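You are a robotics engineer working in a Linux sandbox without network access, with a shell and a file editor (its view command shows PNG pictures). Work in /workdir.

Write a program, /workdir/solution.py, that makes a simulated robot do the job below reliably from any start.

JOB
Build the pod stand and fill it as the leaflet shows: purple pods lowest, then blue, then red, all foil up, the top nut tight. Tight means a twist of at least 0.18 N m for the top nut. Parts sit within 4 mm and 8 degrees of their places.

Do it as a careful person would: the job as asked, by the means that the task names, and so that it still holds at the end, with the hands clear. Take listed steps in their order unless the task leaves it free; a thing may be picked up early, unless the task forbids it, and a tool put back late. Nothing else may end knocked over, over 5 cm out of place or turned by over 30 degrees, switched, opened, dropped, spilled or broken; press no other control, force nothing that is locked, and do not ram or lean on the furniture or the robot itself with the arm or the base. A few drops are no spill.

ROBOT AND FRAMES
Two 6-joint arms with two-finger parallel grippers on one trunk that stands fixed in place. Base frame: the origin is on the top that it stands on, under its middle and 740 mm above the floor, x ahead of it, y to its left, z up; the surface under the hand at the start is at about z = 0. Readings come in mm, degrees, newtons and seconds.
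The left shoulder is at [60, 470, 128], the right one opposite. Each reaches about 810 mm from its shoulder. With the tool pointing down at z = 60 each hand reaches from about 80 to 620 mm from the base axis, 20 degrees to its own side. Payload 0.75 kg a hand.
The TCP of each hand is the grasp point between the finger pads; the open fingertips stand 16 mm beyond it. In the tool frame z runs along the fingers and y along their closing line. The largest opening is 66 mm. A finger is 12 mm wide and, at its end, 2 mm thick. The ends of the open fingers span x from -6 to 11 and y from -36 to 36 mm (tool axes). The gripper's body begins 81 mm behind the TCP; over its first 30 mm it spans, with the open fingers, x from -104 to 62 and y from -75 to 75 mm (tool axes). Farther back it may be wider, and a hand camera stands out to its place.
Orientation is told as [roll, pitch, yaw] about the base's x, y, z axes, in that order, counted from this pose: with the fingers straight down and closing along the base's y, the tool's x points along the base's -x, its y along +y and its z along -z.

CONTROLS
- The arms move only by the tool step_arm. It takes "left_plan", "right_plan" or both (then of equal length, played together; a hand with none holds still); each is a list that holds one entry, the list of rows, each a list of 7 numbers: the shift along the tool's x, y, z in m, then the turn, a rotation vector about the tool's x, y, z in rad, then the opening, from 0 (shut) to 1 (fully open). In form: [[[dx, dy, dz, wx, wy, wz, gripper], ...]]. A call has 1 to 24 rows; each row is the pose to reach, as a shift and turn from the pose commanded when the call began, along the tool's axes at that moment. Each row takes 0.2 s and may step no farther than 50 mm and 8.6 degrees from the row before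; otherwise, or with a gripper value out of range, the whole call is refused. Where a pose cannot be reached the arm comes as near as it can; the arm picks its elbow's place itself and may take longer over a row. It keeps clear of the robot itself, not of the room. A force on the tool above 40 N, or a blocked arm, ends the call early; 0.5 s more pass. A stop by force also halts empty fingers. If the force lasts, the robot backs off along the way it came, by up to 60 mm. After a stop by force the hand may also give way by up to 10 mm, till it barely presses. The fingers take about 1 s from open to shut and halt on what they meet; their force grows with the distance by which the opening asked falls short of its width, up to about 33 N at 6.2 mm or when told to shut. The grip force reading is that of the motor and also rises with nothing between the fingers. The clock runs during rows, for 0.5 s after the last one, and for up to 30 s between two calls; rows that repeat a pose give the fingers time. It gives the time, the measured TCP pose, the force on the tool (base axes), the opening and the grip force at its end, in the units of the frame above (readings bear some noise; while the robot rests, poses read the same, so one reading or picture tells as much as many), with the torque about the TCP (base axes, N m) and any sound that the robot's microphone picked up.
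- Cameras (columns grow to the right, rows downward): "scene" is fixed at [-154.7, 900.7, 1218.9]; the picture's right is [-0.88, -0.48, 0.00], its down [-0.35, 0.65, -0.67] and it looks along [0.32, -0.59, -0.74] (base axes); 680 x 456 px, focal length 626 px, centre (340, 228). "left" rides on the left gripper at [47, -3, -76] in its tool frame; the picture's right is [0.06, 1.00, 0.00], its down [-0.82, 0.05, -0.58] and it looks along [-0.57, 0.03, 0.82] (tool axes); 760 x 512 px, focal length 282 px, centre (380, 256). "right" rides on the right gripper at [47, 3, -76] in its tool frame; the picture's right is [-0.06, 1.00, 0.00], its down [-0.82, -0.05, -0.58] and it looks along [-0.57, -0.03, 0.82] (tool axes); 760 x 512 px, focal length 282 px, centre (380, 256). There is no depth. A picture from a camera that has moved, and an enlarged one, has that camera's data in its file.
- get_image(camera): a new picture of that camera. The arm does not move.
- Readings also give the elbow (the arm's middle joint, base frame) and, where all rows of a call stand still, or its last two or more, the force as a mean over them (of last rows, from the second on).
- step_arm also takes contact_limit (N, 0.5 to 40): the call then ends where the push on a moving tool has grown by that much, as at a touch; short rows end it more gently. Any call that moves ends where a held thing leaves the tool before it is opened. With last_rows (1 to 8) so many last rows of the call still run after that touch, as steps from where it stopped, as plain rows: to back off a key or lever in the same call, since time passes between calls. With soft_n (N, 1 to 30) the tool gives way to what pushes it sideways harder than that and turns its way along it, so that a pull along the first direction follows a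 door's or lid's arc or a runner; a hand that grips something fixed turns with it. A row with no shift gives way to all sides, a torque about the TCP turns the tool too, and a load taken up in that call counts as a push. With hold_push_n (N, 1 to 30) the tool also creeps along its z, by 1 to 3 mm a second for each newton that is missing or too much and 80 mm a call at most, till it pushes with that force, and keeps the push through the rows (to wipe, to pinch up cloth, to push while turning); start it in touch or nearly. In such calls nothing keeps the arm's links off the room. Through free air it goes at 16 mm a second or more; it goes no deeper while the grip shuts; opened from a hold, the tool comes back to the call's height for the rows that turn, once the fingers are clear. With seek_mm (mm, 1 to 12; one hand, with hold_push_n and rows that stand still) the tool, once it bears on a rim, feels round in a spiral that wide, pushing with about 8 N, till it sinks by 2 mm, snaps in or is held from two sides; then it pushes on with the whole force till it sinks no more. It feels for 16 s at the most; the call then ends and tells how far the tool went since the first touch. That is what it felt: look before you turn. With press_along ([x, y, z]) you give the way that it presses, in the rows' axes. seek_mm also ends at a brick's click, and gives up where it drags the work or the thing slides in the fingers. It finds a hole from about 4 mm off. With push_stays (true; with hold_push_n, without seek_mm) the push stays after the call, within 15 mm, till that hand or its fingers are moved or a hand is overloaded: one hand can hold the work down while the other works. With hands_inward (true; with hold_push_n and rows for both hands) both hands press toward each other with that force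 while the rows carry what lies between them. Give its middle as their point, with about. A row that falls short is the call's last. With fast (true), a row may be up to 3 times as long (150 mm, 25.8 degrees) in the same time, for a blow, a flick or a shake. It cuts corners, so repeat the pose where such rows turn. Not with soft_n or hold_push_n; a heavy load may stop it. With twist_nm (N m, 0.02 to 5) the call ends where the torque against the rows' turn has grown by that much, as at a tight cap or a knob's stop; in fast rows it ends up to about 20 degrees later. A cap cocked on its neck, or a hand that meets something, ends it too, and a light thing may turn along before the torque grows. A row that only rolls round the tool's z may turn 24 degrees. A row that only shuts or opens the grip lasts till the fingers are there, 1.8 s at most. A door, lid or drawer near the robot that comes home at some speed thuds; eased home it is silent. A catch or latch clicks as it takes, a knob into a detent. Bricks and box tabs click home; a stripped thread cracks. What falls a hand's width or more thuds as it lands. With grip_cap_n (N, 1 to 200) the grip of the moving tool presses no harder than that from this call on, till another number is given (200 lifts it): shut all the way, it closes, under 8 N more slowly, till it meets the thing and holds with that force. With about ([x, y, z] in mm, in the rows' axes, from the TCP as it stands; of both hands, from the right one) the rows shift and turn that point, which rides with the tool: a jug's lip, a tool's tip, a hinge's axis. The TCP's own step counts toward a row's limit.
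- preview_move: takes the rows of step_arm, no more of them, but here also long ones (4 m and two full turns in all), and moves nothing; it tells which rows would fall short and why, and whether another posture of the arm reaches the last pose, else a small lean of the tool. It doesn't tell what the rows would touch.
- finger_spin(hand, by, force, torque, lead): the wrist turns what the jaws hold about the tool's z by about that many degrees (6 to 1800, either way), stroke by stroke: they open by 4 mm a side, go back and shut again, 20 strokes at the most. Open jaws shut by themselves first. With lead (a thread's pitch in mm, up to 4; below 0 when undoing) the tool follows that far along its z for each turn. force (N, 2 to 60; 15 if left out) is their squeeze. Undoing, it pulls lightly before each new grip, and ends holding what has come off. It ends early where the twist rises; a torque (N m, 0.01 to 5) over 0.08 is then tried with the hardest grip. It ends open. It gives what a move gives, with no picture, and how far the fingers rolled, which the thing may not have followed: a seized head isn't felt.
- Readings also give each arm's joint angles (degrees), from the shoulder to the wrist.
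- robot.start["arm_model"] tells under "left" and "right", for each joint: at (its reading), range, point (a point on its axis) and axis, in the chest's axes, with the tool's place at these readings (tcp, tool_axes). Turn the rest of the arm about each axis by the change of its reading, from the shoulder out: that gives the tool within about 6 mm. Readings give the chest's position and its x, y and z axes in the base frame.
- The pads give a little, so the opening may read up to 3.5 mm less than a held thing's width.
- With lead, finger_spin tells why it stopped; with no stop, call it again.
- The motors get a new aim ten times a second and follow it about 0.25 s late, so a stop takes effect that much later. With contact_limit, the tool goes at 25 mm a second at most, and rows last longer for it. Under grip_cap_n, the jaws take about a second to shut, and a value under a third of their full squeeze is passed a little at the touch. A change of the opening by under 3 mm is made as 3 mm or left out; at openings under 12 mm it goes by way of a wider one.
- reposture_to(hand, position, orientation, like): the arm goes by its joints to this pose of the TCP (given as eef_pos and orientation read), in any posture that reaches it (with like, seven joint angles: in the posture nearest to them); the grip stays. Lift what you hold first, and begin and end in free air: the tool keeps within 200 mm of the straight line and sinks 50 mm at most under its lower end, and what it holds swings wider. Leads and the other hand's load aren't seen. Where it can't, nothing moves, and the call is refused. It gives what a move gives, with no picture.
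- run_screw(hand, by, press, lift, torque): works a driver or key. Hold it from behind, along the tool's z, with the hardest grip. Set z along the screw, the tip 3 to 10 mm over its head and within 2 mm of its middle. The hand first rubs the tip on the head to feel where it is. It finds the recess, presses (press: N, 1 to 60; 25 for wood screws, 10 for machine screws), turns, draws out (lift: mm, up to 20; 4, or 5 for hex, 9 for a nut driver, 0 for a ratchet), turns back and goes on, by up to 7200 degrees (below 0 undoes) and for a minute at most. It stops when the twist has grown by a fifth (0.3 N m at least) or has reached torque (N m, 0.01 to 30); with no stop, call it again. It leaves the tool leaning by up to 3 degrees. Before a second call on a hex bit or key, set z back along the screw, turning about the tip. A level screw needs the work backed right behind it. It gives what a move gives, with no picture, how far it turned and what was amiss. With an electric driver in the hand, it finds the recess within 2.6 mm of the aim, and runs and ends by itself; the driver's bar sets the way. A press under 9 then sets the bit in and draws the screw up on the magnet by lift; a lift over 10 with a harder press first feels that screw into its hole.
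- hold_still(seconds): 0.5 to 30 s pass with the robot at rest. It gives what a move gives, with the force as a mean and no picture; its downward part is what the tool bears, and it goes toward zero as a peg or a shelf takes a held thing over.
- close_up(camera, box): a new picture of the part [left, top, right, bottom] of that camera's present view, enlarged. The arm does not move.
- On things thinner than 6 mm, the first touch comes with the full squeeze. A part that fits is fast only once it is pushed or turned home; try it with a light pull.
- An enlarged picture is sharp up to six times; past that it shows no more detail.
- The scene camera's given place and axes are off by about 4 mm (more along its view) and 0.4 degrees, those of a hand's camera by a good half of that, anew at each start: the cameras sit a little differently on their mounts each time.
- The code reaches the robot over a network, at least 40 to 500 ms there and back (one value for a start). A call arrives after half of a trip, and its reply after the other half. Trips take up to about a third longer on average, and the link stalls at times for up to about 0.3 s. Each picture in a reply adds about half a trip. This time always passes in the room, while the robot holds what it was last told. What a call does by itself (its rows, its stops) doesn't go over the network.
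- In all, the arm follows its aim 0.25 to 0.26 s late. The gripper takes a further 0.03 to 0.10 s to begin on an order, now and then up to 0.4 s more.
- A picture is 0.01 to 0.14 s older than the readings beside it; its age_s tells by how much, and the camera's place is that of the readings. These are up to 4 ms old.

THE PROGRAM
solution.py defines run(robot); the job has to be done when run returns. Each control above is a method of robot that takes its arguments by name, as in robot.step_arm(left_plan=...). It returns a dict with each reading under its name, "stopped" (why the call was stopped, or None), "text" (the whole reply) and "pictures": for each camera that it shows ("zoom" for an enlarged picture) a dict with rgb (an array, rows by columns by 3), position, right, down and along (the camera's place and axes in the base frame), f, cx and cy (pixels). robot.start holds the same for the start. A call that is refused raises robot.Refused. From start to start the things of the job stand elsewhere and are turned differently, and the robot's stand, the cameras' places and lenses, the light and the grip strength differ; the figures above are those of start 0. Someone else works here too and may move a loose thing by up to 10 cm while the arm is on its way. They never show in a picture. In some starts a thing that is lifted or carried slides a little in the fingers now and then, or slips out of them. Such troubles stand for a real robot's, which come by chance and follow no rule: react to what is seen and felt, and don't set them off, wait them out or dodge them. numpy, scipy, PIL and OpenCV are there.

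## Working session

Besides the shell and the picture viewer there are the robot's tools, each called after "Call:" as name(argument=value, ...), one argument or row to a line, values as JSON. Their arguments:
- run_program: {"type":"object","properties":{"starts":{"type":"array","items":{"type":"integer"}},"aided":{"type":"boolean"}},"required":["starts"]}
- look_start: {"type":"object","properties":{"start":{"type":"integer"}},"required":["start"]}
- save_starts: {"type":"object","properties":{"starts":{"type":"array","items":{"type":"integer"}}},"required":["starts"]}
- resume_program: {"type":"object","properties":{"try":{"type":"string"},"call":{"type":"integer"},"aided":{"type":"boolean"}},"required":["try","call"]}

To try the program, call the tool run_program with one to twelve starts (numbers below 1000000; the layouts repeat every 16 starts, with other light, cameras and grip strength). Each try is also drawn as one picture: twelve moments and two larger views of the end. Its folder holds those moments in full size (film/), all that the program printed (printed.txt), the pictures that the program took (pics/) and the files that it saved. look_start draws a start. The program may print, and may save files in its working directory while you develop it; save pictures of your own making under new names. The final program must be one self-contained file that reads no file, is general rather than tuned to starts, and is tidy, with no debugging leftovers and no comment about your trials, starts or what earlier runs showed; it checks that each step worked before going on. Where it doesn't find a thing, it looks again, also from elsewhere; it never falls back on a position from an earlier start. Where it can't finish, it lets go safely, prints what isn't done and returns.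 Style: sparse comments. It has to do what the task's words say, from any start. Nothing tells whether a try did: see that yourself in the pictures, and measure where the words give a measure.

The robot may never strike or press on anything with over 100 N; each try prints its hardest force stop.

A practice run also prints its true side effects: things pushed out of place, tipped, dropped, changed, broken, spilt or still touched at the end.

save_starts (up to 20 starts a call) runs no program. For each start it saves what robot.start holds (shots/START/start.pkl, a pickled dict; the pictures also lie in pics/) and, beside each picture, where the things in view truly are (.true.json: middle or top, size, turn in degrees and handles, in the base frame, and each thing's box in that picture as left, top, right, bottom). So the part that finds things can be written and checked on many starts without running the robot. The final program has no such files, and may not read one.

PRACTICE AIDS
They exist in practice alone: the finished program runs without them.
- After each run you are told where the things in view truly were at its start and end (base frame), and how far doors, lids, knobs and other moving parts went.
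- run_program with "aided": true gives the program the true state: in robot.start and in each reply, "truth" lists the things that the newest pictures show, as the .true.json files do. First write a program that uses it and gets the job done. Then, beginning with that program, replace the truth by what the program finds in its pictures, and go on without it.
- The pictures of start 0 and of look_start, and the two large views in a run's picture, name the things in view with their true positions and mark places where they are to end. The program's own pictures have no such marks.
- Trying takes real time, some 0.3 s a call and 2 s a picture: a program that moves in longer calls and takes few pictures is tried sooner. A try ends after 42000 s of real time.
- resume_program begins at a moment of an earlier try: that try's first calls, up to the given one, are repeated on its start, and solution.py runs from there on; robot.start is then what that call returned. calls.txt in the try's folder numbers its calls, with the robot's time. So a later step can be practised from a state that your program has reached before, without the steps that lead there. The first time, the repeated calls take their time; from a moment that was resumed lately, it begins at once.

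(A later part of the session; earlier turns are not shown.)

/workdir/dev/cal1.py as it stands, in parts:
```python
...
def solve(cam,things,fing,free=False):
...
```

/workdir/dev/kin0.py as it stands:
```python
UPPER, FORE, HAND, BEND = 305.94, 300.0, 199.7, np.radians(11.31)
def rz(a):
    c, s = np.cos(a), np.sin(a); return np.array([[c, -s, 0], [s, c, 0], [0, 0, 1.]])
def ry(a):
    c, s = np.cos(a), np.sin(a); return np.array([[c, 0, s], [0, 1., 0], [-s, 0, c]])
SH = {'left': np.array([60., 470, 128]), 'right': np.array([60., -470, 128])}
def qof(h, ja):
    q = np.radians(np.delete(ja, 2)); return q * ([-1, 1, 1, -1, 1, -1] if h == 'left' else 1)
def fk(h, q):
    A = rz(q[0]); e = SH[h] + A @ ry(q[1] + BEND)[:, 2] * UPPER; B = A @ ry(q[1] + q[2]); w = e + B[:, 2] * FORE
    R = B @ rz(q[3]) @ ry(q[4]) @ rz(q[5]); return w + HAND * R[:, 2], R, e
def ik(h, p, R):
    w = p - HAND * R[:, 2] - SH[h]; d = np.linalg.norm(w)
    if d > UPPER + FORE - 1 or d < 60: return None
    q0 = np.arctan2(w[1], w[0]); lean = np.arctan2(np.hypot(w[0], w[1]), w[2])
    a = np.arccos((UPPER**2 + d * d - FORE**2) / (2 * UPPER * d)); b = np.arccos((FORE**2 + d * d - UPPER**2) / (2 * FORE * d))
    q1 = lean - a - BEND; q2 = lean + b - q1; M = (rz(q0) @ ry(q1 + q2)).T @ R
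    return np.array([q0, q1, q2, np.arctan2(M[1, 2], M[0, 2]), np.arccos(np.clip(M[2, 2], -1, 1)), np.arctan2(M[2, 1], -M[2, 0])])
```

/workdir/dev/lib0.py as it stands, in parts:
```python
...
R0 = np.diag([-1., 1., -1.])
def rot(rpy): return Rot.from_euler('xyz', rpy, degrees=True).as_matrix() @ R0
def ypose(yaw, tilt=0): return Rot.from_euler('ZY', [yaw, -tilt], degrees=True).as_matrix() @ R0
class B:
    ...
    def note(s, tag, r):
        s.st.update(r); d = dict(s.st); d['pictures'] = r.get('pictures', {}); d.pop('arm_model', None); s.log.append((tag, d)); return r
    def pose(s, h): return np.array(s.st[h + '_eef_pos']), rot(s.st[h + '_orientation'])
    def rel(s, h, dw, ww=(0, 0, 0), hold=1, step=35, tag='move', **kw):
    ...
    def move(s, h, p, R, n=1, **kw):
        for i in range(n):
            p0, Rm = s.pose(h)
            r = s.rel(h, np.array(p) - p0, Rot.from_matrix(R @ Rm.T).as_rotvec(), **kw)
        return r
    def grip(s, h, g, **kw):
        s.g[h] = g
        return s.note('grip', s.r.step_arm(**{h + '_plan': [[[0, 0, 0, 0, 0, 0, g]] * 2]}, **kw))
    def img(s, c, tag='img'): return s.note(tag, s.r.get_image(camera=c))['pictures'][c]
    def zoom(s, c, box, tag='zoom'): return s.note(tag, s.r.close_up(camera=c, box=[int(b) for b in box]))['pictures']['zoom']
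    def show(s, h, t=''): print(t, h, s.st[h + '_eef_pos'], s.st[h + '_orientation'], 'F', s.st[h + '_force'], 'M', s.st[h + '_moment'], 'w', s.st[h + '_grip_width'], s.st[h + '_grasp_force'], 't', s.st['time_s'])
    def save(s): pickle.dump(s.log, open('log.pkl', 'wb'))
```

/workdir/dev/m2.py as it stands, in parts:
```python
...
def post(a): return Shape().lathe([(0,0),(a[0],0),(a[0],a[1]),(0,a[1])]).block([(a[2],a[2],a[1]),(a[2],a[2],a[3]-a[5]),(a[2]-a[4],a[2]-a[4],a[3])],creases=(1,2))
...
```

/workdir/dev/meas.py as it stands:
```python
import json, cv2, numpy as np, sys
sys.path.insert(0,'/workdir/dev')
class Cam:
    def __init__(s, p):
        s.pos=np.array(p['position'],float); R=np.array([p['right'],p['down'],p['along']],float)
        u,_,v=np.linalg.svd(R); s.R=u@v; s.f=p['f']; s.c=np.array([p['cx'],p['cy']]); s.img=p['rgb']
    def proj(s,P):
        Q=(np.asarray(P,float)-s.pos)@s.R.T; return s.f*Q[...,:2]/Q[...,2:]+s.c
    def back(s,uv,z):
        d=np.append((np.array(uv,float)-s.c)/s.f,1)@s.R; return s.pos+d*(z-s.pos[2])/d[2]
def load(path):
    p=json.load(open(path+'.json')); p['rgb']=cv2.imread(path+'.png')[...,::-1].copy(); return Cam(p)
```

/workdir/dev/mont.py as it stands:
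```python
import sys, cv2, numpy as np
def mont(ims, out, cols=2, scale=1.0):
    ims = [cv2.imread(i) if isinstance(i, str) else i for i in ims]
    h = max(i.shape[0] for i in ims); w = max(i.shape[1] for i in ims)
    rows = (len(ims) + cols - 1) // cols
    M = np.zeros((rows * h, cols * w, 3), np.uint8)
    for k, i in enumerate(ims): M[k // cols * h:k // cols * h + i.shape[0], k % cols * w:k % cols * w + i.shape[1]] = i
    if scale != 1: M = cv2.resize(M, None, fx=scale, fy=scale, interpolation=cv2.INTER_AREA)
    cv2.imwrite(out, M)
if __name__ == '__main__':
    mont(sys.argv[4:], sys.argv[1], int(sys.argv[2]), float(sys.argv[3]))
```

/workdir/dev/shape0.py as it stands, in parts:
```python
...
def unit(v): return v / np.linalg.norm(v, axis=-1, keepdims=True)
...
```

```bash
cd /workdir; cat > dev/cal2.py <<'EOF'
import sys; sys.path.insert(0,'/workdir/dev')
from cal1 import *
exec(open('/workdir/dev/kin0.py').read())
np.set_printoptions(suppress=True,linewidth=200,precision=2)
def grav(q):
    a=q[1]+BEND; f=q[1]+q[2]; p,R,e=fk('right',q); A=rz(q[0]); B=A@ry(f); z=R[:,2]; up=np.array([0,0,1.])
    hand=np.cross(z*.08-R[:,0]*.01,-up)*.9*9.8
    t5=hand@(B@rz(q[3]))[:,1]; t4=hand@B[:,2]; t3=hand@A[:,1]+np.sin(f)*9.8*(.3*.9+.15*.8); t2=t3+np.sin(a)*9.8*(.306*1.7+.2*.8)
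    return np.array([0,t2,t3,t4,t5,0])
def pred(h,s,x):
    q=qof(h,s['q']); p,R,_=fk(h,q); p2,R2,_=fk(h,q+x[:6]+(x[12:18]*grav(q) if len(x)>12 else 0))
    D=R2@R.T; pc=p2+D@(s['p0']-p)+R2@x[6:9]; Rc=s['R0']@D.T@Rot.from_rotvec(R2@x[9:12]).as_matrix().T
    return pc,Rc
def err(h,s,x):
    pc,Rc=pred(h,s,x); return np.r_[s['p']-pc,Rot.from_matrix(s['R'].T@Rc).as_rotvec()]
def fit(h,res,n=12):
    Ls=[np.linalg.cholesky(np.linalg.inv(s['C']+np.diag([.7**2]*3+[.002**2]*3))).T for s in res]
    pri=np.r_[[.05]*6,[3]*3,[.006]*3,[.01]*6][:n]
    return least_squares(lambda x:np.r_[np.concatenate([L@err(h,s,x) for s,L in zip(res,Ls)]),x/pri],np.zeros(n),loss='soft_l1',x_scale=pri).x
if __name__=='__main__':
  D=pickle.load(open('/tmp/cal.pkl','rb')); out={}
  for (run,h),res in D.items():
    x=fit(h,res)
    L=pickle.load(open(f'runs/{run}/log.pkl','rb')); T={}
    for t,r in L:
        for k in r.get('truth',[]): T[tuple(k['centre'])]=k
    rs=[r for t,r in L if t=='cal' and h in r['pictures']]
    fing=cv2.dilate((np.percentile([r['pictures'][h]['rgb'].mean(2) for r in rs],80,axis=0)<75).astype(np.uint8),np.ones((9,9)))>0
    new=[]
    for s,r in zip(res,rs):
        cam=Cam(r['pictures'][h]); cam.pos,cam.R=pred(h,s,x); t=solve(cam,list(T.values()),fing,True); t.update({k:s[k] for k in ('p0','R0','q','tcp','ori','F','M')}); new.append(t)
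    out[run,h]=new
    for n in (12,18):
        x=fit(h,new,n); E=np.array([err(h,s,x) for s in new]); E[:,3:]*=57.3; good=np.array([s['n']>=7 for s in new])
        print(run,h,'off',np.degrees(x[:6]),'cam',x[6:9],np.degrees(x[9:12]),np.degrees(x[12:]),'\n   mad',np.median(np.abs(E[good]),0)*1.48,'max',np.abs(E[good]).max(0))
  pickle.dump(out,open('/tmp/cal2.pkl','wb'))
EOF
time python3 dev/cal2.py
```

```text
007_start0 right off [-1.03  0.54 -0.66  0.63  2.72 -4.24] cam [-4.26 -0.89  3.48] [-0.29  0.   -0.02] [] 
   mad [3.5  2.67 1.57 0.2  0.16 0.06] max [4.62 4.27 2.75 0.26 0.48 0.15]
007_start0 right off [-1.07  0.89 -3.05  0.69  2.83 -4.29] cam [-4.59 -0.84  3.01] [-0.24 -0.06 -0.02] [ 0.   -0.07  0.64  0.59 -1.37  0.  ] 
   mad [3.07 2.31 0.69 0.14 0.2  0.06] max [4.02 4.42 1.83 0.33 0.58 0.16]
007_start0 left off [ 0.09  0.65 -0.57  0.93  1.49  1.44] cam [0.25 1.85 2.97] [ 0.04 -0.06  0.  ] [] 
   mad [0.93 1.07 1.08 0.1  0.08 0.03] max [1.53 1.34 1.79 0.17 0.24 0.15]
007_start0 left off [ 0.08  0.84 -1.14  0.9   1.47  1.42] cam [0.62 1.95 2.91] [0.02 0.05 0.  ] [-0.   -0.03  0.13 -0.49 -0.31  0.  ] 
   mad [0.66 0.92 0.76 0.06 0.14 0.04] max [1.45 1.27 1.4  0.26 0.22 0.09]
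007_start5 right off [ 0.14  0.13 -0.15 -0.09  0.09  1.64] cam [ 0.3  -0.45 -0.98] [0.01 0.07 0.03] [] 
   mad [0.46 0.67 0.68 0.18 0.13 0.03] max [1.43 1.51 1.12 0.23 0.4  0.14]
007_start5 right off [ 0.14  0.12 -0.09 -0.09  0.1   1.64] cam [ 0.29 -0.45 -1.01] [0.01 0.06 0.03] [-0.    0.   -0.01  0.01 -0.14  0.  ] 
   mad [0.48 0.64 0.66 0.18 0.13 0.03] max [1.42 1.5  1.12 0.22 0.4  0.14]
007_start5 left off [ 0.1  -0.09  0.06 -0.7  -0.14 -0.81] cam [ 3.24  0.56 -0.43] [-0.08 -0.12 -0.02] [] 
   mad [0.41 0.47 0.37 0.08 0.08 0.02] max [0.66 1.07 1.2  0.16 0.16 0.11]
007_start5 left off [ 0.1  -0.18  0.27 -0.71 -0.17 -0.81] cam [ 3.2   0.52 -0.33] [-0.09 -0.1  -0.02] [-0.    0.01 -0.05 -0.06  0.24  0.  ] 
   mad [0.49 0.45 0.34 0.07 0.09 0.02] max [0.68 1.09 1.09 0.14 0.14 0.1 ]
real	0m19.083s
user	0m18.849s
sys	0m0.743s
```

```bash
cd /workdir; cat > dev/cal3.py <<'EOF'
import sys; sys.path.insert(0,'/workdir/dev')
from cal2 import *
def pred2(h,s,x):
    q=qof(h,s['q']); p,R,e=fk(h,q); p2,R2,e2=fk(h,q+x[:6]+x[20:26]*grav(q)); w=p2-HAND*R2[:,2]
    p2=p2+x[12:15]+unit(e2-SH[h])*x[15]+unit(w-e2)*x[16]+x[17]*(p-fk(h,q+x[:6])[0])
    D=R2@R.T; pc=p2+D@(s['p0']-p)+R2@x[6:9]; Rc=s['R0']@D.T@Rot.from_rotvec(R2@x[9:12]).as_matrix().T
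    T=Rot.from_rotvec([x[18],x[19],0]).as_matrix()
    return SH[h]+T@(pc-SH[h]),Rc@T.T
def err2(h,s,x):
    pc,Rc=pred2(h,s,x); return np.r_[s['p']-pc,Rot.from_matrix(s['R'].T@Rc).as_rotvec()]
D=pickle.load(open('/tmp/cal2.pkl','rb'))
for (run,h),res in D.items():
  res=[s for s in res if s['n']>=6]
  Ls=[np.linalg.cholesky(np.linalg.inv(s['C']+np.diag([.5**2]*3+[.001**2]*3))).T for s in res]
  print(run,h)
  for name,on in (('base',[12,13,14]),('len',[15,16]),('shrink',[17]),('base+tilt',[12,13,14,18,19]),('base+grav',[12,13,14,21,22,23,24])):
    pri=np.r_[[.05]*6,[3]*3,[.006]*3,[20]*3,5,5,1,.02,.02,[.01]*6]; m=np.zeros(26); m[:12]=1; m[on]=1
    r=least_squares(lambda x:np.r_[np.concatenate([L@err2(h,s,x*m) for s,L in zip(res,Ls)]),x/pri],np.zeros(26),loss='soft_l1',x_scale=pri); x=r.x*m
    E=np.array([err2(h,s,x) for s in res]); E[:,3:]*=57.3
    print('  ',name,round(r.cost),np.degrees(x[:6]),x[6:9],x[on]*np.where(np.array(on)>17,57.3,1),'rms',E.std(0))
EOF
time python3 dev/cal3.py
```

```text
007_start0 right
   base 36 [-0.01 -0.28  0.17  0.76  2.72 -3.24] [-3.95  0.75  2.5 ] [10.28 -1.7  -1.13] rms [0.63 0.4  0.49 0.1  0.11 0.06]
   len 151 [-0.94  0.12 -0.19  0.56  2.75 -4.15] [-5.15 -1.4  -1.51] [-4.51  3.38] rms [1.03 2.55 0.85 0.15 0.17 0.06]
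   shrink 181 [-1.17  0.29 -0.38  0.56  2.77 -4.38] [-4.05 -1.19  3.48] [0.29] rms [1.38 2.22 1.12 0.18 0.18 0.06]
   base+tilt 27 [-0.01 -0.44  0.09  0.64  2.75 -3.22] [-3.78  0.82  2.72] [ 9.8  -1.51 -0.85 -0.07  0.3 ] rms [0.59 0.39 0.47 0.06 0.11 0.06]
   base+grav 33 [-0.04 -0.16 -0.15  0.77  2.8  -3.27] [-3.95  0.77  1.83] [ 9.91 -1.82 -1.94 -0.01  0.06 -0.11 -0.53] rms [0.65 0.38 0.48 0.09 0.1  0.06]
007_start0 left
   base 20 [-0.17  0.29 -0.17  0.83  1.49  1.19] [1.11 1.51 2.63] [ 3.72 -0.78  0.07] rms [0.36 0.19 0.43 0.08 0.1  0.04]
   len 37 [ 0.06  0.36 -0.3   0.87  1.54  1.41] [0.53 2.26 2.55] [-0.13  1.99] rms [0.51 0.86 0.55 0.09 0.1  0.04]
   shrink 42 [ 0.1   0.58 -0.53  0.89  1.52  1.45] [0.33 2.53 3.01] [0.18] rms [0.53 0.83 0.8  0.09 0.1  0.04]
   base+tilt 15 [-0.2   0.24 -0.07  0.73  1.46  1.17] [1.1  1.68 2.42] [ 4.3  -0.7  -0.14  0.1  -0.16] rms [0.38 0.22 0.5  0.06 0.09 0.05]
   base+grav 19 [-0.18  0.21 -0.77  0.85  1.5   1.17] [1.12 1.51 2.45] [ 3.83 -0.8  -0.31  0.01  0.15 -0.22 -0.07] rms [0.36 0.21 0.43 0.08 0.1  0.04]
007_start5 right
   base 40 [ 0.07  0.22 -0.29 -0.1   0.1   1.57] [ 0.03 -0.57 -1.06] [-1.06 -0.22 -0.28] rms [0.61 0.6  0.7  0.15 0.14 0.06]
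   len 42 [ 0.14  0.19 -0.22 -0.08  0.08  1.64] [ 0.04 -0.49 -1.15] [-0.32 -0.57] rms [0.55 0.7  0.69 0.15 0.14 0.06]
   shrink 43 [ 0.15  0.12 -0.15 -0.09  0.09  1.65] [ 0.24 -0.5  -0.93] [0.04] rms [0.57 0.7  0.75 0.14 0.14 0.06]
   base+tilt 39 [ 0.07  0.21 -0.29 -0.17  0.1   1.59] [ 0.05 -0.52 -1.05] [-1.24 -0.05 -0.2   0.06  0.1 ] rms [0.59 0.6  0.67 0.15 0.14 0.06]
   base+grav 39 [ 0.07  0.41 -0.62 -0.1   0.2   1.57] [ 0.13 -0.55 -1.7 ] [-1.4  -0.61 -1.24 -0.02  0.04 -0.24 -0.35] rms [0.64 0.59 0.71 0.14 0.15 0.06]
007_start5 left
   base 24 [ 0.23  0.01 -0.07 -0.7  -0.14 -0.69] [ 2.98  0.7  -0.39] [-1.25  0.04 -0.1 ] rms [0.66 0.43 1.69 0.08 0.24 0.04]
   len 26 [ 0.12 -0.   -0.04 -0.72 -0.15 -0.79] [ 3.2   0.44 -0.03] [ 0.39 -0.63] rms [0.65 0.4  1.66 0.09 0.24 0.04]
   shrink 27 [ 0.14 -0.07  0.04 -0.69 -0.13 -0.78] [ 3.28  0.57 -0.43] [-0.21] rms [0.67 0.47 1.76 0.08 0.24 0.04]
   base+tilt 24 [ 0.24 -0.11 -0.06 -0.72 -0.13 -0.68] [ 3.03  0.72 -0.37] [-1.16 -0.02 -0.02  0.11  0.04] rms [0.67 0.43 1.7  0.08 0.24 0.04]
   base+grav 24 [ 0.22 -0.05  0.25 -0.7  -0.17 -0.7 ] [ 3.02  0.69 -0.21] [-1.07 -0.04  0.13  0.01 -0.07 -0.01  0.22] rms [0.66 0.43 1.68 0.07 0.24 0.04]
real	0m37.194s
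user	0m35.733s
sys	0m0.157s
```

```bash
cd /workdir
cat > dev/e4.py <<'EOF'
def run(robot):
    b = B(robot); h = 'right'
    b.move('left', [300, 300, 200], ypose(0))
    b.move(h, [250, -200, 200], ypose(60))
    b.move(h, [141, -223, 120], ypose(72), 2); b.move(h, [141, -223, 40], ypose(72), 2); b.show(h)
    b.grip(h, 0); b.show(h, 'grip'); b.zoom(h, [190, 60, 570, 316])
    b.rel(h, [0, 40, 100]); b.zoom(h, [190, 60, 570, 316])
    b.move(h, [230, -70, 270], ypose(68, 45), 1); b.show(h)
    b.move('left', [300, 70, 200], ypose(-90, 40), 1); b.show('left'); b.img('left')
    c = b.st['pictures']['left']; P = np.array(b.st['right_eef_pos']) + 40 * b.pose(h)[1][:, 2] - c['position']
    u, v = c['f'] * P @ c['right'] / (P @ c['along']) + 380, c['f'] * P @ c['down'] / (P @ c['along']) + 256
    b.zoom('left', [u - 75, v - 50, u + 75, v + 50])
    b.move('left', [300, 300, 200], ypose(0))
    b.move(h, [141, -200, 150], ypose(72)); b.move(h, [141, -223, 60], ypose(72), 2); b.rel(h, [0, 0, -30], contact_limit=5); b.show(h, 'down'); b.grip(h, 1)
    b.rel(h, [0, 40, 110]); b.move(h, [343, -32, 120], ypose(90), 2); b.move(h, [343, -32, 42], ypose(90), 2); b.show(h)
    b.grip(h, 0); b.show(h, 'grip'); b.zoom(h, [190, 60, 570, 316])
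    for i in range(4): b.rel(h, [0, 0, 8], hold=3); b.show(h, 'lift')
    for i in range(4): b.rel(h, [0, 0, -8], hold=3); b.show(h, 'lower')
    b.rel(h, [0, 0, 0], [0, 0, -.3], hold=3); b.show(h, 'turn'); b.zoom(h, [190, 60, 570, 316])
    for i in range(4): b.rel(h, [-20, 0, 0], hold=3); b.show(h, 'drag')
    b.grip(h, 1); b.rel(h, [0, 0, 100]); b.img(h)
    b.save()
EOF
cat dev/lib0.py dev/kin0.py dev/e4.py > solution.py
```

```text
(no output)
```

Call:
run_program(
  starts=[2],
)

```text
start 2: the program ran to its end; ended at 78 s after 44 calls; force stops 0; side effects: none; picture: runs/008_start2/film.png
truly, at the start (base frame, mm): pod tier middle [146.0, 218.0, 7.0], turned 111.0 degrees; ristretto coffee pod middle [92.0, -331.0, 14.0], turned 45.0 degrees; ristretto coffee pod middle [495.0, -125.0, 14.0], turned 56.0 degrees; ristretto coffee pod middle [509.0, -364.0, 14.0], turned 31.0 degrees; ristretto coffee pod middle [298.0, -328.0, 14.0], turned -21.0 degrees; post middle [276.0, 91.0, 37.0], turned 174.0 degrees; pod tier middle [258.0, 414.0, 7.0], turned -163.0 degrees; lungo coffee pod middle [433.0, -363.0, 14.0], turned -66.0 degrees; lungo coffee pod middle [231.0, -183.0, 14.0], turned 60.0 degrees; lungo coffee pod middle [337.0, -206.0, 14.0], turned -148.0 degrees; lungo coffee pod middle [486.0, -438.0, 14.0], turned 81.0 degrees; post middle [377.0, 165.0, 37.0], turned -133.0 degrees; pod tier middle [619.0, 53.0, 7.0], turned 83.0 degrees; decaf coffee pod middle [329.0, -478.0, 14.0], turned 112.0 degrees; decaf coffee pod middle [389.0, -445.0, 14.0], turned 87.0 degrees; decaf coffee pod middle [480.0, -196.0, 14.0], turned -84.0 degrees
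truly, at the end (base frame, mm): pod tier middle [146.0, 218.0, 7.0], turned 111.0 degrees; ristretto coffee pod middle [92.0, -331.0, 14.0], turned 45.0 degrees; ristretto coffee pod middle [495.0, -125.0, 14.0], turned 56.0 degrees; ristretto coffee pod middle [509.0, -364.0, 14.0], turned 31.0 degrees; ristretto coffee pod middle [298.0, -328.0, 14.0], turned -21.0 degrees; post middle [276.0, 91.0, 37.0], turned 174.0 degrees; pod tier middle [258.0, 414.0, 7.0], turned -163.0 degrees; lungo coffee pod middle [433.0, -363.0, 14.0], turned -66.0 degrees; lungo coffee pod middle [231.0, -183.0, 14.0], turned 60.0 degrees; lungo coffee pod middle [337.0, -206.0, 14.0], turned -148.0 degrees; lungo coffee pod middle [486.0, -438.0, 14.0], turned 81.0 degrees; post middle [377.0, 165.0, 37.0], turned -133.0 degrees; pod tier middle [619.0, 53.0, 7.0], turned 83.0 degrees; decaf coffee pod middle [329.0, -478.0, 14.0], turned 112.0 degrees; decaf coffee pod middle [389.0, -445.0, 14.0], turned 87.0 degrees; decaf coffee pod middle [480.0, -196.0, 14.0], turned -84.0 degrees
 right [140.7, -223.2, 39.1] [0.1, 0.0, 71.9] F [-0.1, -0.4, 1.8] M [0.08, -0.04, 0.02] w 66.1 0.0 t 11.6
grip right [141.9, -224.0, 39.1] [-0.1, 0.0, 71.5] F [-0.2, 0.4, 2.9] M [-0.01, -0.07, 0.07] w 26.8 21.8 t 13.5
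 right [228.0, -72.4, 268.9] [0.5, -44.5, 68.0] F [-2.3, -2.0, -4.1] M [-0.12, 0.04, 0.0] w 26.8 21.9 t 19.2
 left [299.2, 76.3, 198.5] [0.2, -39.4, -89.7] F [-3.9, 4.4, -2.4] M [0.01, -0.02, 0.09] w 66.1 0.0 t 23.1
  !! stopped in row 2 (right hand): the force on the tool changed by as much as was asked; the commanded pose now lies on the row's line, as far along as the tool got []
down right [141.2, -222.6, 38.6] [0.1, -0.2, 72.0] F [-0.1, 1.4, 0.3] M [0.17, -0.1, -0.02] w 26.8 22.4 t 35.8
 right [343.4, -31.9, 40.2] [0.0, -0.2, 90.1] F [0.3, 1.7, 1.0] M [-0.05, -0.02, 0.0] w 65.9 0.0 t 46.8
grip right [344.9, -33.1, 40.1] [-0.1, -0.1, 90.2] F [2.4, 4.2, 6.0] M [0.05, 0.02, 0.02] w 14.0 22.1 t 48.9
lift right [344.6, -33.6, 40.1] [0.0, 0.1, 90.2] F [0.9, -0.1, -4.8] M [0.12, 0.05, 0.06] w 13.9 22.2 t 51.3
lift right [342.0, -37.6, 40.0] [0.7, 1.2, 90.2] F [-0.8, -1.7, -10.8] M [0.18, -0.14, -0.02] w 13.9 21.8 t 53.1
lift right [339.5, -41.2, 41.0] [1.5, 2.3, 90.3] F [-6.0, -8.0, -14.0] M [0.09, -0.12, 0.05] w 13.9 21.9 t 54.8
lift right [339.0, -42.2, 44.4] [1.8, 2.8, 90.3] F [-3.8, -7.1, -15.2] M [0.08, -0.08, 0.02] w 13.9 22.6 t 56.5
lower right [340.4, -40.0, 44.5] [1.4, 2.2, 90.2] F [-3.7, -6.0, -12.4] M [-0.1, 0.05, -0.01] w 13.9 22.0 t 58.3
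lower right [341.7, -37.8, 40.8] [0.9, 1.5, 90.2] F [0.9, 0.6, -10.6] M [-0.11, 0.03, 0.01] w 13.9 22.3 t 60.1
lower right [341.6, -37.5, 40.3] [0.9, 1.4, 90.3] F [1.2, 1.0, 3.9] M [-0.06, -0.01, 0.0] w 13.9 22.3 t 61.8
lower right [341.7, -37.5, 40.2] [0.7, 1.1, 90.3] F [-0.9, -2.3, 11.7] M [-0.37, 0.2, -0.02] w 13.9 22.5 t 63.5
turn right [341.8, -36.1, 39.9] [0.4, 1.0, 74.0] F [-3.9, -7.5, 6.5] M [-0.2, 0.05, 0.47] w 16.0 22.3 t 65.6
drag right [341.5, -36.5, 39.8] [-0.3, -0.7, 72.1] F [10.6, 6.5, 4.9] M [-0.06, 0.15, 0.33] w 16.4 21.7 t 68.1
drag right [335.1, -44.7, 37.9] [-0.9, -0.7, 70.2] F [14.0, 7.1, 2.5] M [0.04, 0.16, 0.11] w 14.9 22.1 t 69.9
drag right [321.6, -51.0, 36.6] [-1.2, -0.1, 69.2] F [14.4, 1.2, 1.7] M [0.24, 0.06, -0.09] w 13.3 21.9 t 71.6
drag right [301.1, -52.2, 34.5] [-1.3, 0.4, 69.4] F [11.7, 0.6, -0.9] M [-0.03, -0.27, -0.01] w 12.2 21.2 t 73.3
```

```bash
cd /workdir; z=(runs/008_start2/pics/*zoom.png); r=(runs/008_start2/pics/*right.png); echo ${z[@]}; python3 dev/mont.py /tmp/a.png 3 0.66 ${z[@]} ${r[-1]}
```

```text
runs/008_start2/pics/010_zoom.png runs/008_start2/pics/013_zoom.png runs/008_start2/pics/018_zoom.png runs/008_start2/pics/035_zoom.png runs/008_start2/pics/048_zoom.png
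```

View /tmp/a.png

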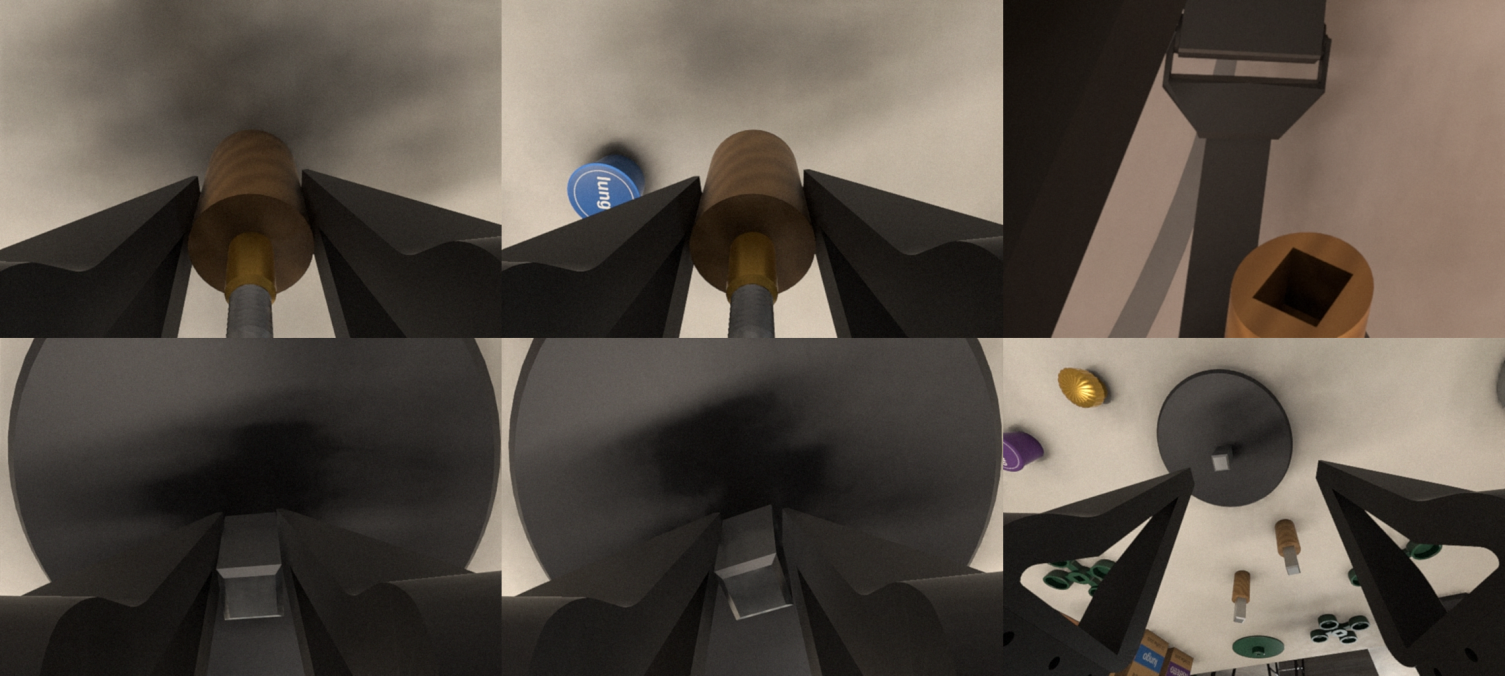

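```bash
cd /workdir
cat > dev/e5.py <<'EOF'
def run(robot):
    b = B(robot); rng = np.random.default_rng(1); out = []
    b.move('left', [250, 330, 200], ypose(0))
    for h, p0, R0_ in (('right', [330, -40, 150], ypose(55, 25)), ('right', [330, -250, 150], ypose(30, 0))):
        rpy = Rot.from_matrix(R0_ @ R0.T).as_euler('xyz', degrees=True)
        r = b.note('rep', robot.reposture_to(hand=h, position=p0, orientation=list(rpy))); b.show(h, 'rep')
        pc, Rc = np.array(p0, float), R0_; qc0 = ik(h, pc, Rc); qc = qc0.copy()
        out.append(('rep', pc, Rc, None, dict(b.st, pictures=0)))
        for k in range(60):
            amp = [3, 1.5, .6, .3, .3][k % 5] if k < 50 else 6
            qt = (qc0 if amp >= 3 else qc) + np.radians(rng.uniform(-1, 1, 6) * amp * [1, .7, .7, 2, 2, 2])
            n = 4 if amp > 1 else 1; rows = []
            for i in range(n + 1):
                p, R, _ = fk(h, qc + (qt - qc) * min(1, (i + 1) / n)); rows.append(list(Rc.T @ (p - pc) / 1000) + list(Rot.from_matrix(Rc.T @ R).as_rotvec()) + [1])
            try: r = b.note('j', robot.step_arm(right_plan=[rows]))
            except robot.Refused as e: print(e); continue
            qc = qt; pc, Rc, _ = fk(h, qc); out.append(('j', pc, Rc, rows[-1], dict(b.st, pictures=0)))
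            if k % 20 == 19:
                b.note('h', robot.hold_still(seconds=3)); out.append(('h', pc, Rc, None, dict(b.st, pictures=0)))
    pickle.dump(out, open('out.pkl', 'wb'))
EOF
cat dev/lib0.py dev/kin0.py dev/e5.py > solution.py
```

```text
(no output)
```

Call:
run_program(
  starts=[0,7],
)

```text
start 0: the program ran to its end; ended at 178 s after 129 calls; force stops 0; side effects: none; picture: runs/009_start0/film.png
truly, at the start (base frame, mm): pod tier middle [366.0, 185.0, 7.0], turned -3.0 degrees; ristretto coffee pod middle [265.0, -115.0, 14.0], turned 4.0 degrees; ristretto coffee pod middle [193.0, -80.0, 14.0], turned 123.0 degrees; ristretto coffee pod middle [479.0, -211.0, 14.0], turned -130.0 degrees; ristretto coffee pod middle [168.0, -348.0, 14.0], turned 158.0 degrees; post middle [387.0, -189.0, 37.0], turned 75.0 degrees; pod tier middle [303.0, 347.0, 7.0], turned -97.0 degrees; lungo coffee pod middle [331.0, -92.0, 14.0], turned 9.0 degrees; lungo coffee pod middle [418.0, -348.0, 14.0], turned -103.0 degrees; lungo coffee pod middle [206.0, -247.0, 14.0], turned 91.0 degrees; lungo coffee pod middle [229.0, -451.0, 14.0], turned -118.0 degrees; post middle [501.0, 61.0, 37.0], turned 17.0 degrees; pod tier middle [562.0, 245.0, 7.0], turned -73.0 degrees; decaf coffee pod middle [494.0, -293.0, 14.0], turned 30.0 degrees; decaf coffee pod middle [486.0, -404.0, 14.0], turned 140.0 degrees; decaf coffee pod middle [279.0, -177.0, 14.0], turned -3.0 degrees
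truly, at the end (base frame, mm): pod tier middle [366.0, 185.0, 7.0], turned -3.0 degrees; ristretto coffee pod middle [265.0, -115.0, 14.0], turned 4.0 degrees; ristretto coffee pod middle [193.0, -80.0, 14.0], turned 123.0 degrees; ristretto coffee pod middle [479.0, -211.0, 14.0], turned -130.0 degrees; ristretto coffee pod middle [168.0, -348.0, 14.0], turned 158.0 degrees; post middle [387.0, -189.0, 37.0], turned 75.0 degrees; pod tier middle [303.0, 347.0, 7.0], turned -97.0 degrees; lungo coffee pod middle [331.0, -92.0, 14.0], turned 9.0 degrees; lungo coffee pod middle [418.0, -348.0, 14.0], turned -103.0 degrees; lungo coffee pod middle [206.0, -247.0, 14.0], turned 91.0 degrees; lungo coffee pod middle [229.0, -451.0, 14.0], turned -118.0 degrees; post middle [501.0, 61.0, 37.0], turned 17.0 degrees; pod tier middle [562.0, 245.0, 7.0], turned -73.0 degrees; decaf coffee pod middle [494.0, -293.0, 14.0], turned 30.0 degrees; decaf coffee pod middle [486.0, -404.0, 14.0], turned 140.0 degrees; decaf coffee pod middle [279.0, -177.0, 14.0], turned -3.0 degrees
rep right [330.8, -42.1, 145.8] [0.2, -24.2, 54.2] F [0.2, 0.4, 2.6] M [-0.05, 0.07, -0.08] w 66.0 0.1 t 4.0
rep right [330.3, -247.9, 141.6] [-0.3, 1.2, 30.4] F [4.1, 4.6, 0.2] M [0.07, -0.02, 0.06] w 66.0 0.0 t 92.5
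row 1 steps farther than a row can; nothing moved

start 7: the program ran to its end; ended at 185 s after 129 calls; force stops 0; side effects: none; picture: runs/009_start7/film.png
truly, at the start (base frame, mm): pod tier middle [182.0, 219.0, 7.0], turned 6.0 degrees; ristretto coffee pod middle [477.0, -289.0, 14.0], turned -6.0 degrees; ristretto coffee pod middle [228.0, -79.0, 14.0], turned 137.0 degrees; ristretto coffee pod middle [366.0, -356.0, 14.0], turned -80.0 degrees; ristretto coffee pod middle [71.0, -267.0, 14.0], turned 151.0 degrees; post middle [126.0, 34.0, 37.0], turned -93.0 degrees; pod tier middle [377.0, 459.0, 7.0], turned 16.0 degrees; lungo coffee pod middle [241.0, -394.0, 14.0], turned 96.0 degrees; lungo coffee pod middle [240.0, -476.0, 14.0], turned 132.0 degrees; lungo coffee pod middle [470.0, -19.0, 14.0], turned 79.0 degrees; lungo coffee pod middle [388.0, -143.0, 14.0], turned -120.0 degrees; post middle [571.0, 181.0, 37.0], turned 32.0 degrees; pod tier middle [425.0, 264.0, 7.0], turned -72.0 degrees; decaf coffee pod middle [513.0, -476.0, 14.0], turned -174.0 degrees; decaf coffee pod middle [358.0, -482.0, 14.0], turned -173.0 degrees; decaf coffee pod middle [279.0, -269.0, 14.0], turned 22.0 degrees
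truly, at the end (base frame, mm): pod tier middle [182.0, 219.0, 7.0], turned 6.0 degrees; ristretto coffee pod middle [477.0, -289.0, 14.0], turned -6.0 degrees; ristretto coffee pod middle [228.0, -79.0, 14.0], turned 137.0 degrees; ristretto coffee pod middle [366.0, -356.0, 14.0], turned -80.0 degrees; ristretto coffee pod middle [71.0, -267.0, 14.0], turned 151.0 degrees; post middle [126.0, 34.0, 37.0], turned -93.0 degrees; pod tier middle [377.0, 459.0, 7.0], turned 16.0 degrees; lungo coffee pod middle [241.0, -394.0, 14.0], turned 96.0 degrees; lungo coffee pod middle [240.0, -476.0, 14.0], turned 132.0 degrees; lungo coffee pod middle [470.0, -19.0, 14.0], turned 79.0 degrees; lungo coffee pod middle [388.0, -143.0, 14.0], turned -120.0 degrees; post middle [571.0, 181.0, 37.0], turned 32.0 degrees; pod tier middle [425.0, 264.0, 7.0], turned -72.0 degrees; decaf coffee pod middle [513.0, -476.0, 14.0], turned -174.0 degrees; decaf coffee pod middle [358.0, -482.0, 14.0], turned -173.0 degrees; decaf coffee pod middle [279.0, -269.0, 14.0], turned 22.0 degrees
rep right [330.4, -41.3, 145.9] [0.1, -24.1, 54.3] F [0.1, 0.6, 2.7] M [-0.01, 0.09, -0.07] w 66.0 0.0 t 3.8
rep right [329.8, -247.6, 142.0] [-0.2, 0.9, 30.5] F [5.1, 3.8, 0.8] M [0.09, 0.01, 0.04] w 66.0 0.2 t 96.1
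row 1 steps farther than a row can; nothing moved
```

```bash
cd /workdir; cat > dev/fr.py <<'EOF'
import sys,pickle,numpy as np,cv2
from scipy.spatial.transform import Rotation as Rot
exec(open('/workdir/dev/lib0.py').read()); exec(open('/workdir/dev/kin0.py').read())
np.set_printoptions(suppress=True,linewidth=200,precision=2)
W,H=250,220; M=np.full((4*H,6*W,3),255,np.uint8)
for si,s in enumerate((0,7)):
    O=pickle.load(open(f'runs/009_start{s}/out.pkl','rb')); h='right'; seg=-1
    for t,pc,Rc,row,st in O:
        q=ik(h,np.array(st['right_eef_pos']),rot(st['right_orientation'])); qc=ik(h,pc,Rc)
        if t=='rep': seg+=1; print('rep',np.degrees(qc-q)); k=0
        else:
            k+=1; dq=np.degrees(q-qp); e=np.degrees(qc-q)
            if t=='h': print('hold',dq); qp=q; continue
            for j in range(6):
                x0,y0=j*W,(2*si+seg)*H; cv2.line(M,(x0,y0+H//2),(x0+W,y0+H//2),(200,200,200)); cv2.line(M,(x0+W//2,y0),(x0+W//2,y0+H),(200,200,200)); cv2.rectangle(M,(x0,y0),(x0+W,y0+H),(0,0,0))
                for g in (-1,-.5,.5,1): cv2.line(M,(x0+W//2-5,int(y0+H/2-g*80)),(x0+W//2+5,int(y0+H/2-g*80)),(0,0,0))
                cv2.circle(M,(int(x0+W/2+np.arcsinh(dq[j]*5)*24),int(y0+H/2-np.clip(e[j],-1.35,1.35)*80)),2,(255-k*4,0,k*4),-1)
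        qp=q
cv2.imwrite('/tmp/a.png',M)
EOF
python3 dev/fr.py
```

```text
rep [ 0.2  -0.36 -0.07 -0.01 -0.37 -0.55]
hold [0. 0. 0. 0. 0. 0.]
hold [-0.01  0.01 -0.04  0.02  0.13 -0.01]
hold [0. 0. 0. 0. 0. 0.]
rep [-0.3  -1.49  0.14  0.11  0.12  0.08]
hold [ 0.01  0.02  0.01  0.   -0.03  0.01]
hold [0. 0. 0. 0. 0. 0.]
hold [0. 0. 0. 0. 0. 0.]
rep [ 0.07 -0.5   0.18  0.12 -0.59 -0.65]
hold [0. 0. 0. 0. 0. 0.]
hold [0. 0. 0. 0. 0. 0.]
hold [-0.01 -0.03  0.05  0.02 -0.12 -0.02]
rep [-0.36 -1.24 -0.09  0.06  0.41  0.13]
hold [0. 0. 0. 0. 0. 0.]
hold [0. 0. 0. 0. 0. 0.]
hold [-0.01  0.01 -0.02 -0.    0.   -0.01]
```

View /tmp/a.png

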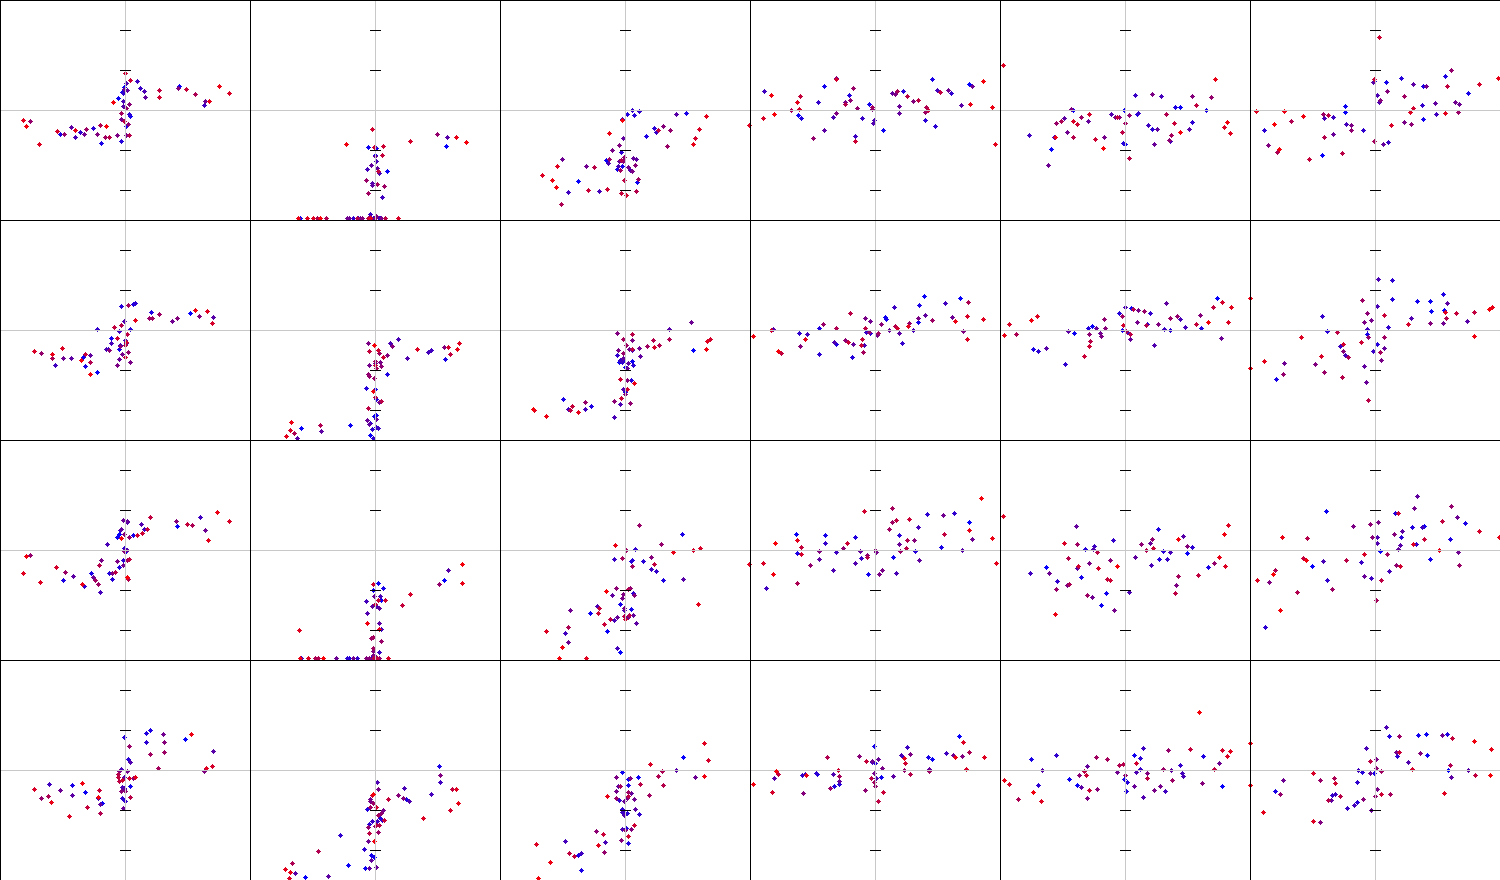

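```bash
cd /workdir
python3 - <<'EOF'
import sys; sys.path.insert(0,'/workdir/dev')
from meas import *; from mont import mont
o=[]
for i in (0,1,2,3,5,6,7,8,9,12,14,15):
    c=load(f'/workdir/shots/{i}/pics/000_scene'); X,Y=np.meshgrid(np.arange(850,-150,-4.),np.arange(700,-800,-4.),indexing='ij')
    uv=c.proj(np.stack([X,Y,0*X],-1)).astype(np.float32); im=cv2.remap(c.img[...,::-1].copy(),uv[...,0],uv[...,1],cv2.INTER_LINEAR); im=cv2.convertScaleAbs(im,alpha=1.3)
    for y in (-600,-500,500): cv2.line(im,((700-y)//4,0),((700-y)//4,250),(0,255,255) if y==-600 else (255,200,0),1)
    for x in (550,650): cv2.line(im,(0,(850-x)//4),(375,(850-x)//4),(255,200,0),1)
    cv2.putText(im,str(i),(5,240),0,.6,(0,0,255),2); o.append(im)
mont(o,'/tmp/a.png',4,1)
EOF
```

```text
(no output)
```

View /tmp/a.png

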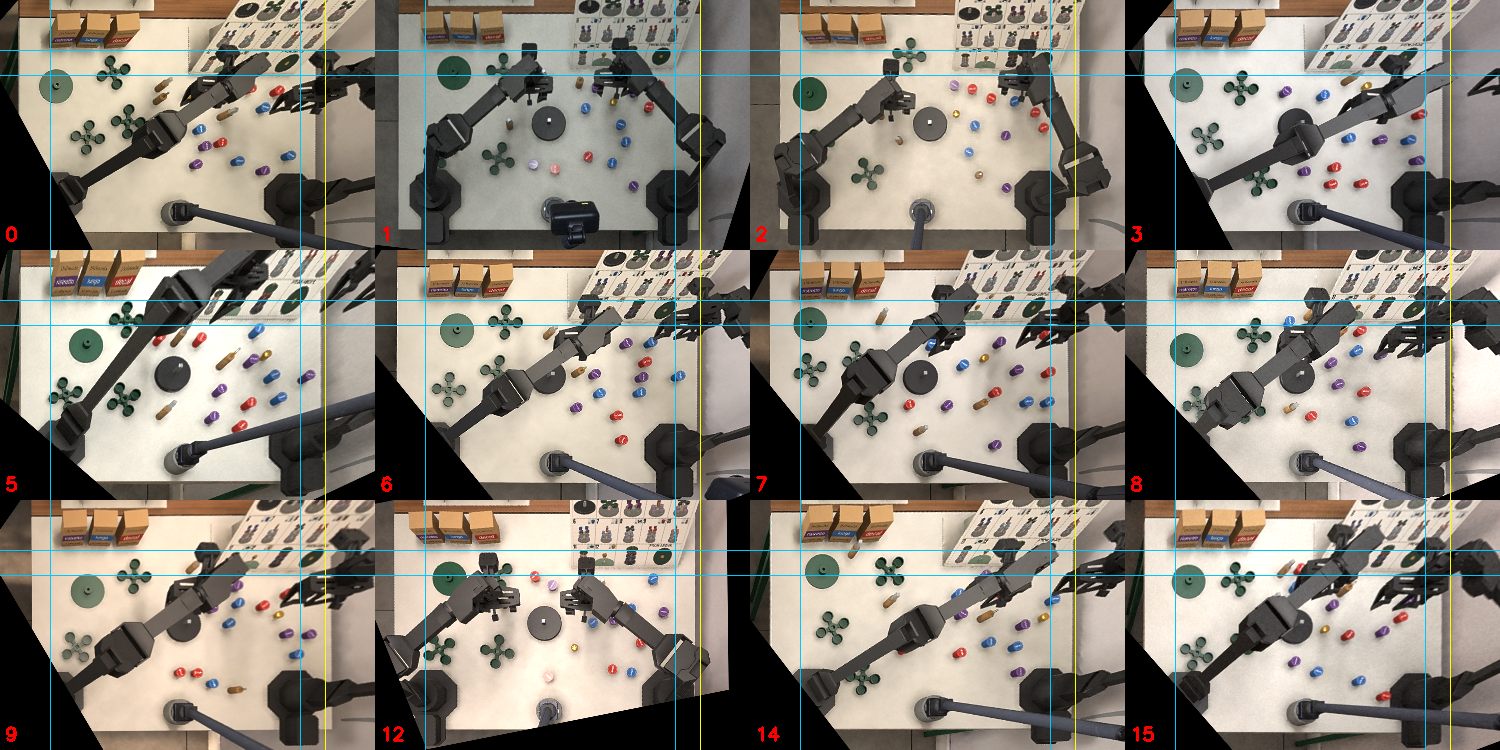

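```bash
cd /workdir
python3 - <<'EOF'
import sys,pickle; sys.path.insert(0,'/workdir/dev')
from meas import *; from mont import mont
exec(open('/workdir/dev/lib0.py').read())
from scipy.spatial import ConvexHull
L=pickle.load(open('runs/008_start2/log.pkl','rb'))
F=[[(6.5,0,16.5),(-6.5,0,16.5),(6.5,3,16.5),(-6.5,3,16.5),(18,0,-58),(-18,0,-58),(18,34,-58),(-18,34,-58),(14,22,-25),(-14,22,-25)],
   [(x,y,z) for x in (-30,26) for y in (-2,45) for z in (-52,-81)]]
o=[]
for t,r in L:
    for k,p in r['pictures'].items():
        if t=='start' or k=='scene': continue
        c=Cam(p); h='left' if np.linalg.norm(c.pos-r['left_eef_pos'])<100 else 'right'
        P0=np.array(r[h+'_eef_pos']); R=rot(r[h+'_orientation']); w=r[h+'_grip_width']; im=cv2.convertScaleAbs(p['rgb'][...,::-1],alpha=1.8)
        for sg in (1,-1):
            for f in F:
                V=(np.array(f,float)+[0,w/2,0])*[1,sg,1]; W=V@R.T+P0; H=ConvexHull(V); pts=np.vstack([W[a]+np.linspace(0,1,30)[:,None]*(W[b]-W[a]) for s in H.simplices for a,b in ((s[0],s[1]),(s[1],s[2]),(s[0],s[2]))])
                pts=pts[(pts-c.pos)@c.R[2]>5]; cv2.polylines(im,[cv2.convexHull(c.proj(pts).astype(np.int32))],True,(0,255,255),1)
        o.append(im)
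print(len(o)); mont([o[0],o[4],o[-1]],'/tmp/a.png',3,.66)
# leaflet corners from two scene views (top-left, bottom-left)
def tri(a):
    A=0;b=0
    for i,uv in a:
        c=load(f'/workdir/shots/{i}/pics/000_scene'); d=np.append((np.array(uv)-c.c)/c.f,1)@c.R; d/=np.linalg.norm(d); M=np.eye(3)-np.outer(d,d); A=A+M; b=b+M@c.pos
    return np.linalg.solve(A,b).round()
print(tri([(1,(366,24)),(4,(487,82)),(6,(261,81))]), tri([(1,(370,135)),(6,(313,181)),(0,(277,208))]),tri([(1,(544,8)),(6,(373,-5)),(0,(309,39))]))
EOF
```

```text
7
[727. -75. 258.] [584. -79. -17.] [ 723. -501.  250.]
```

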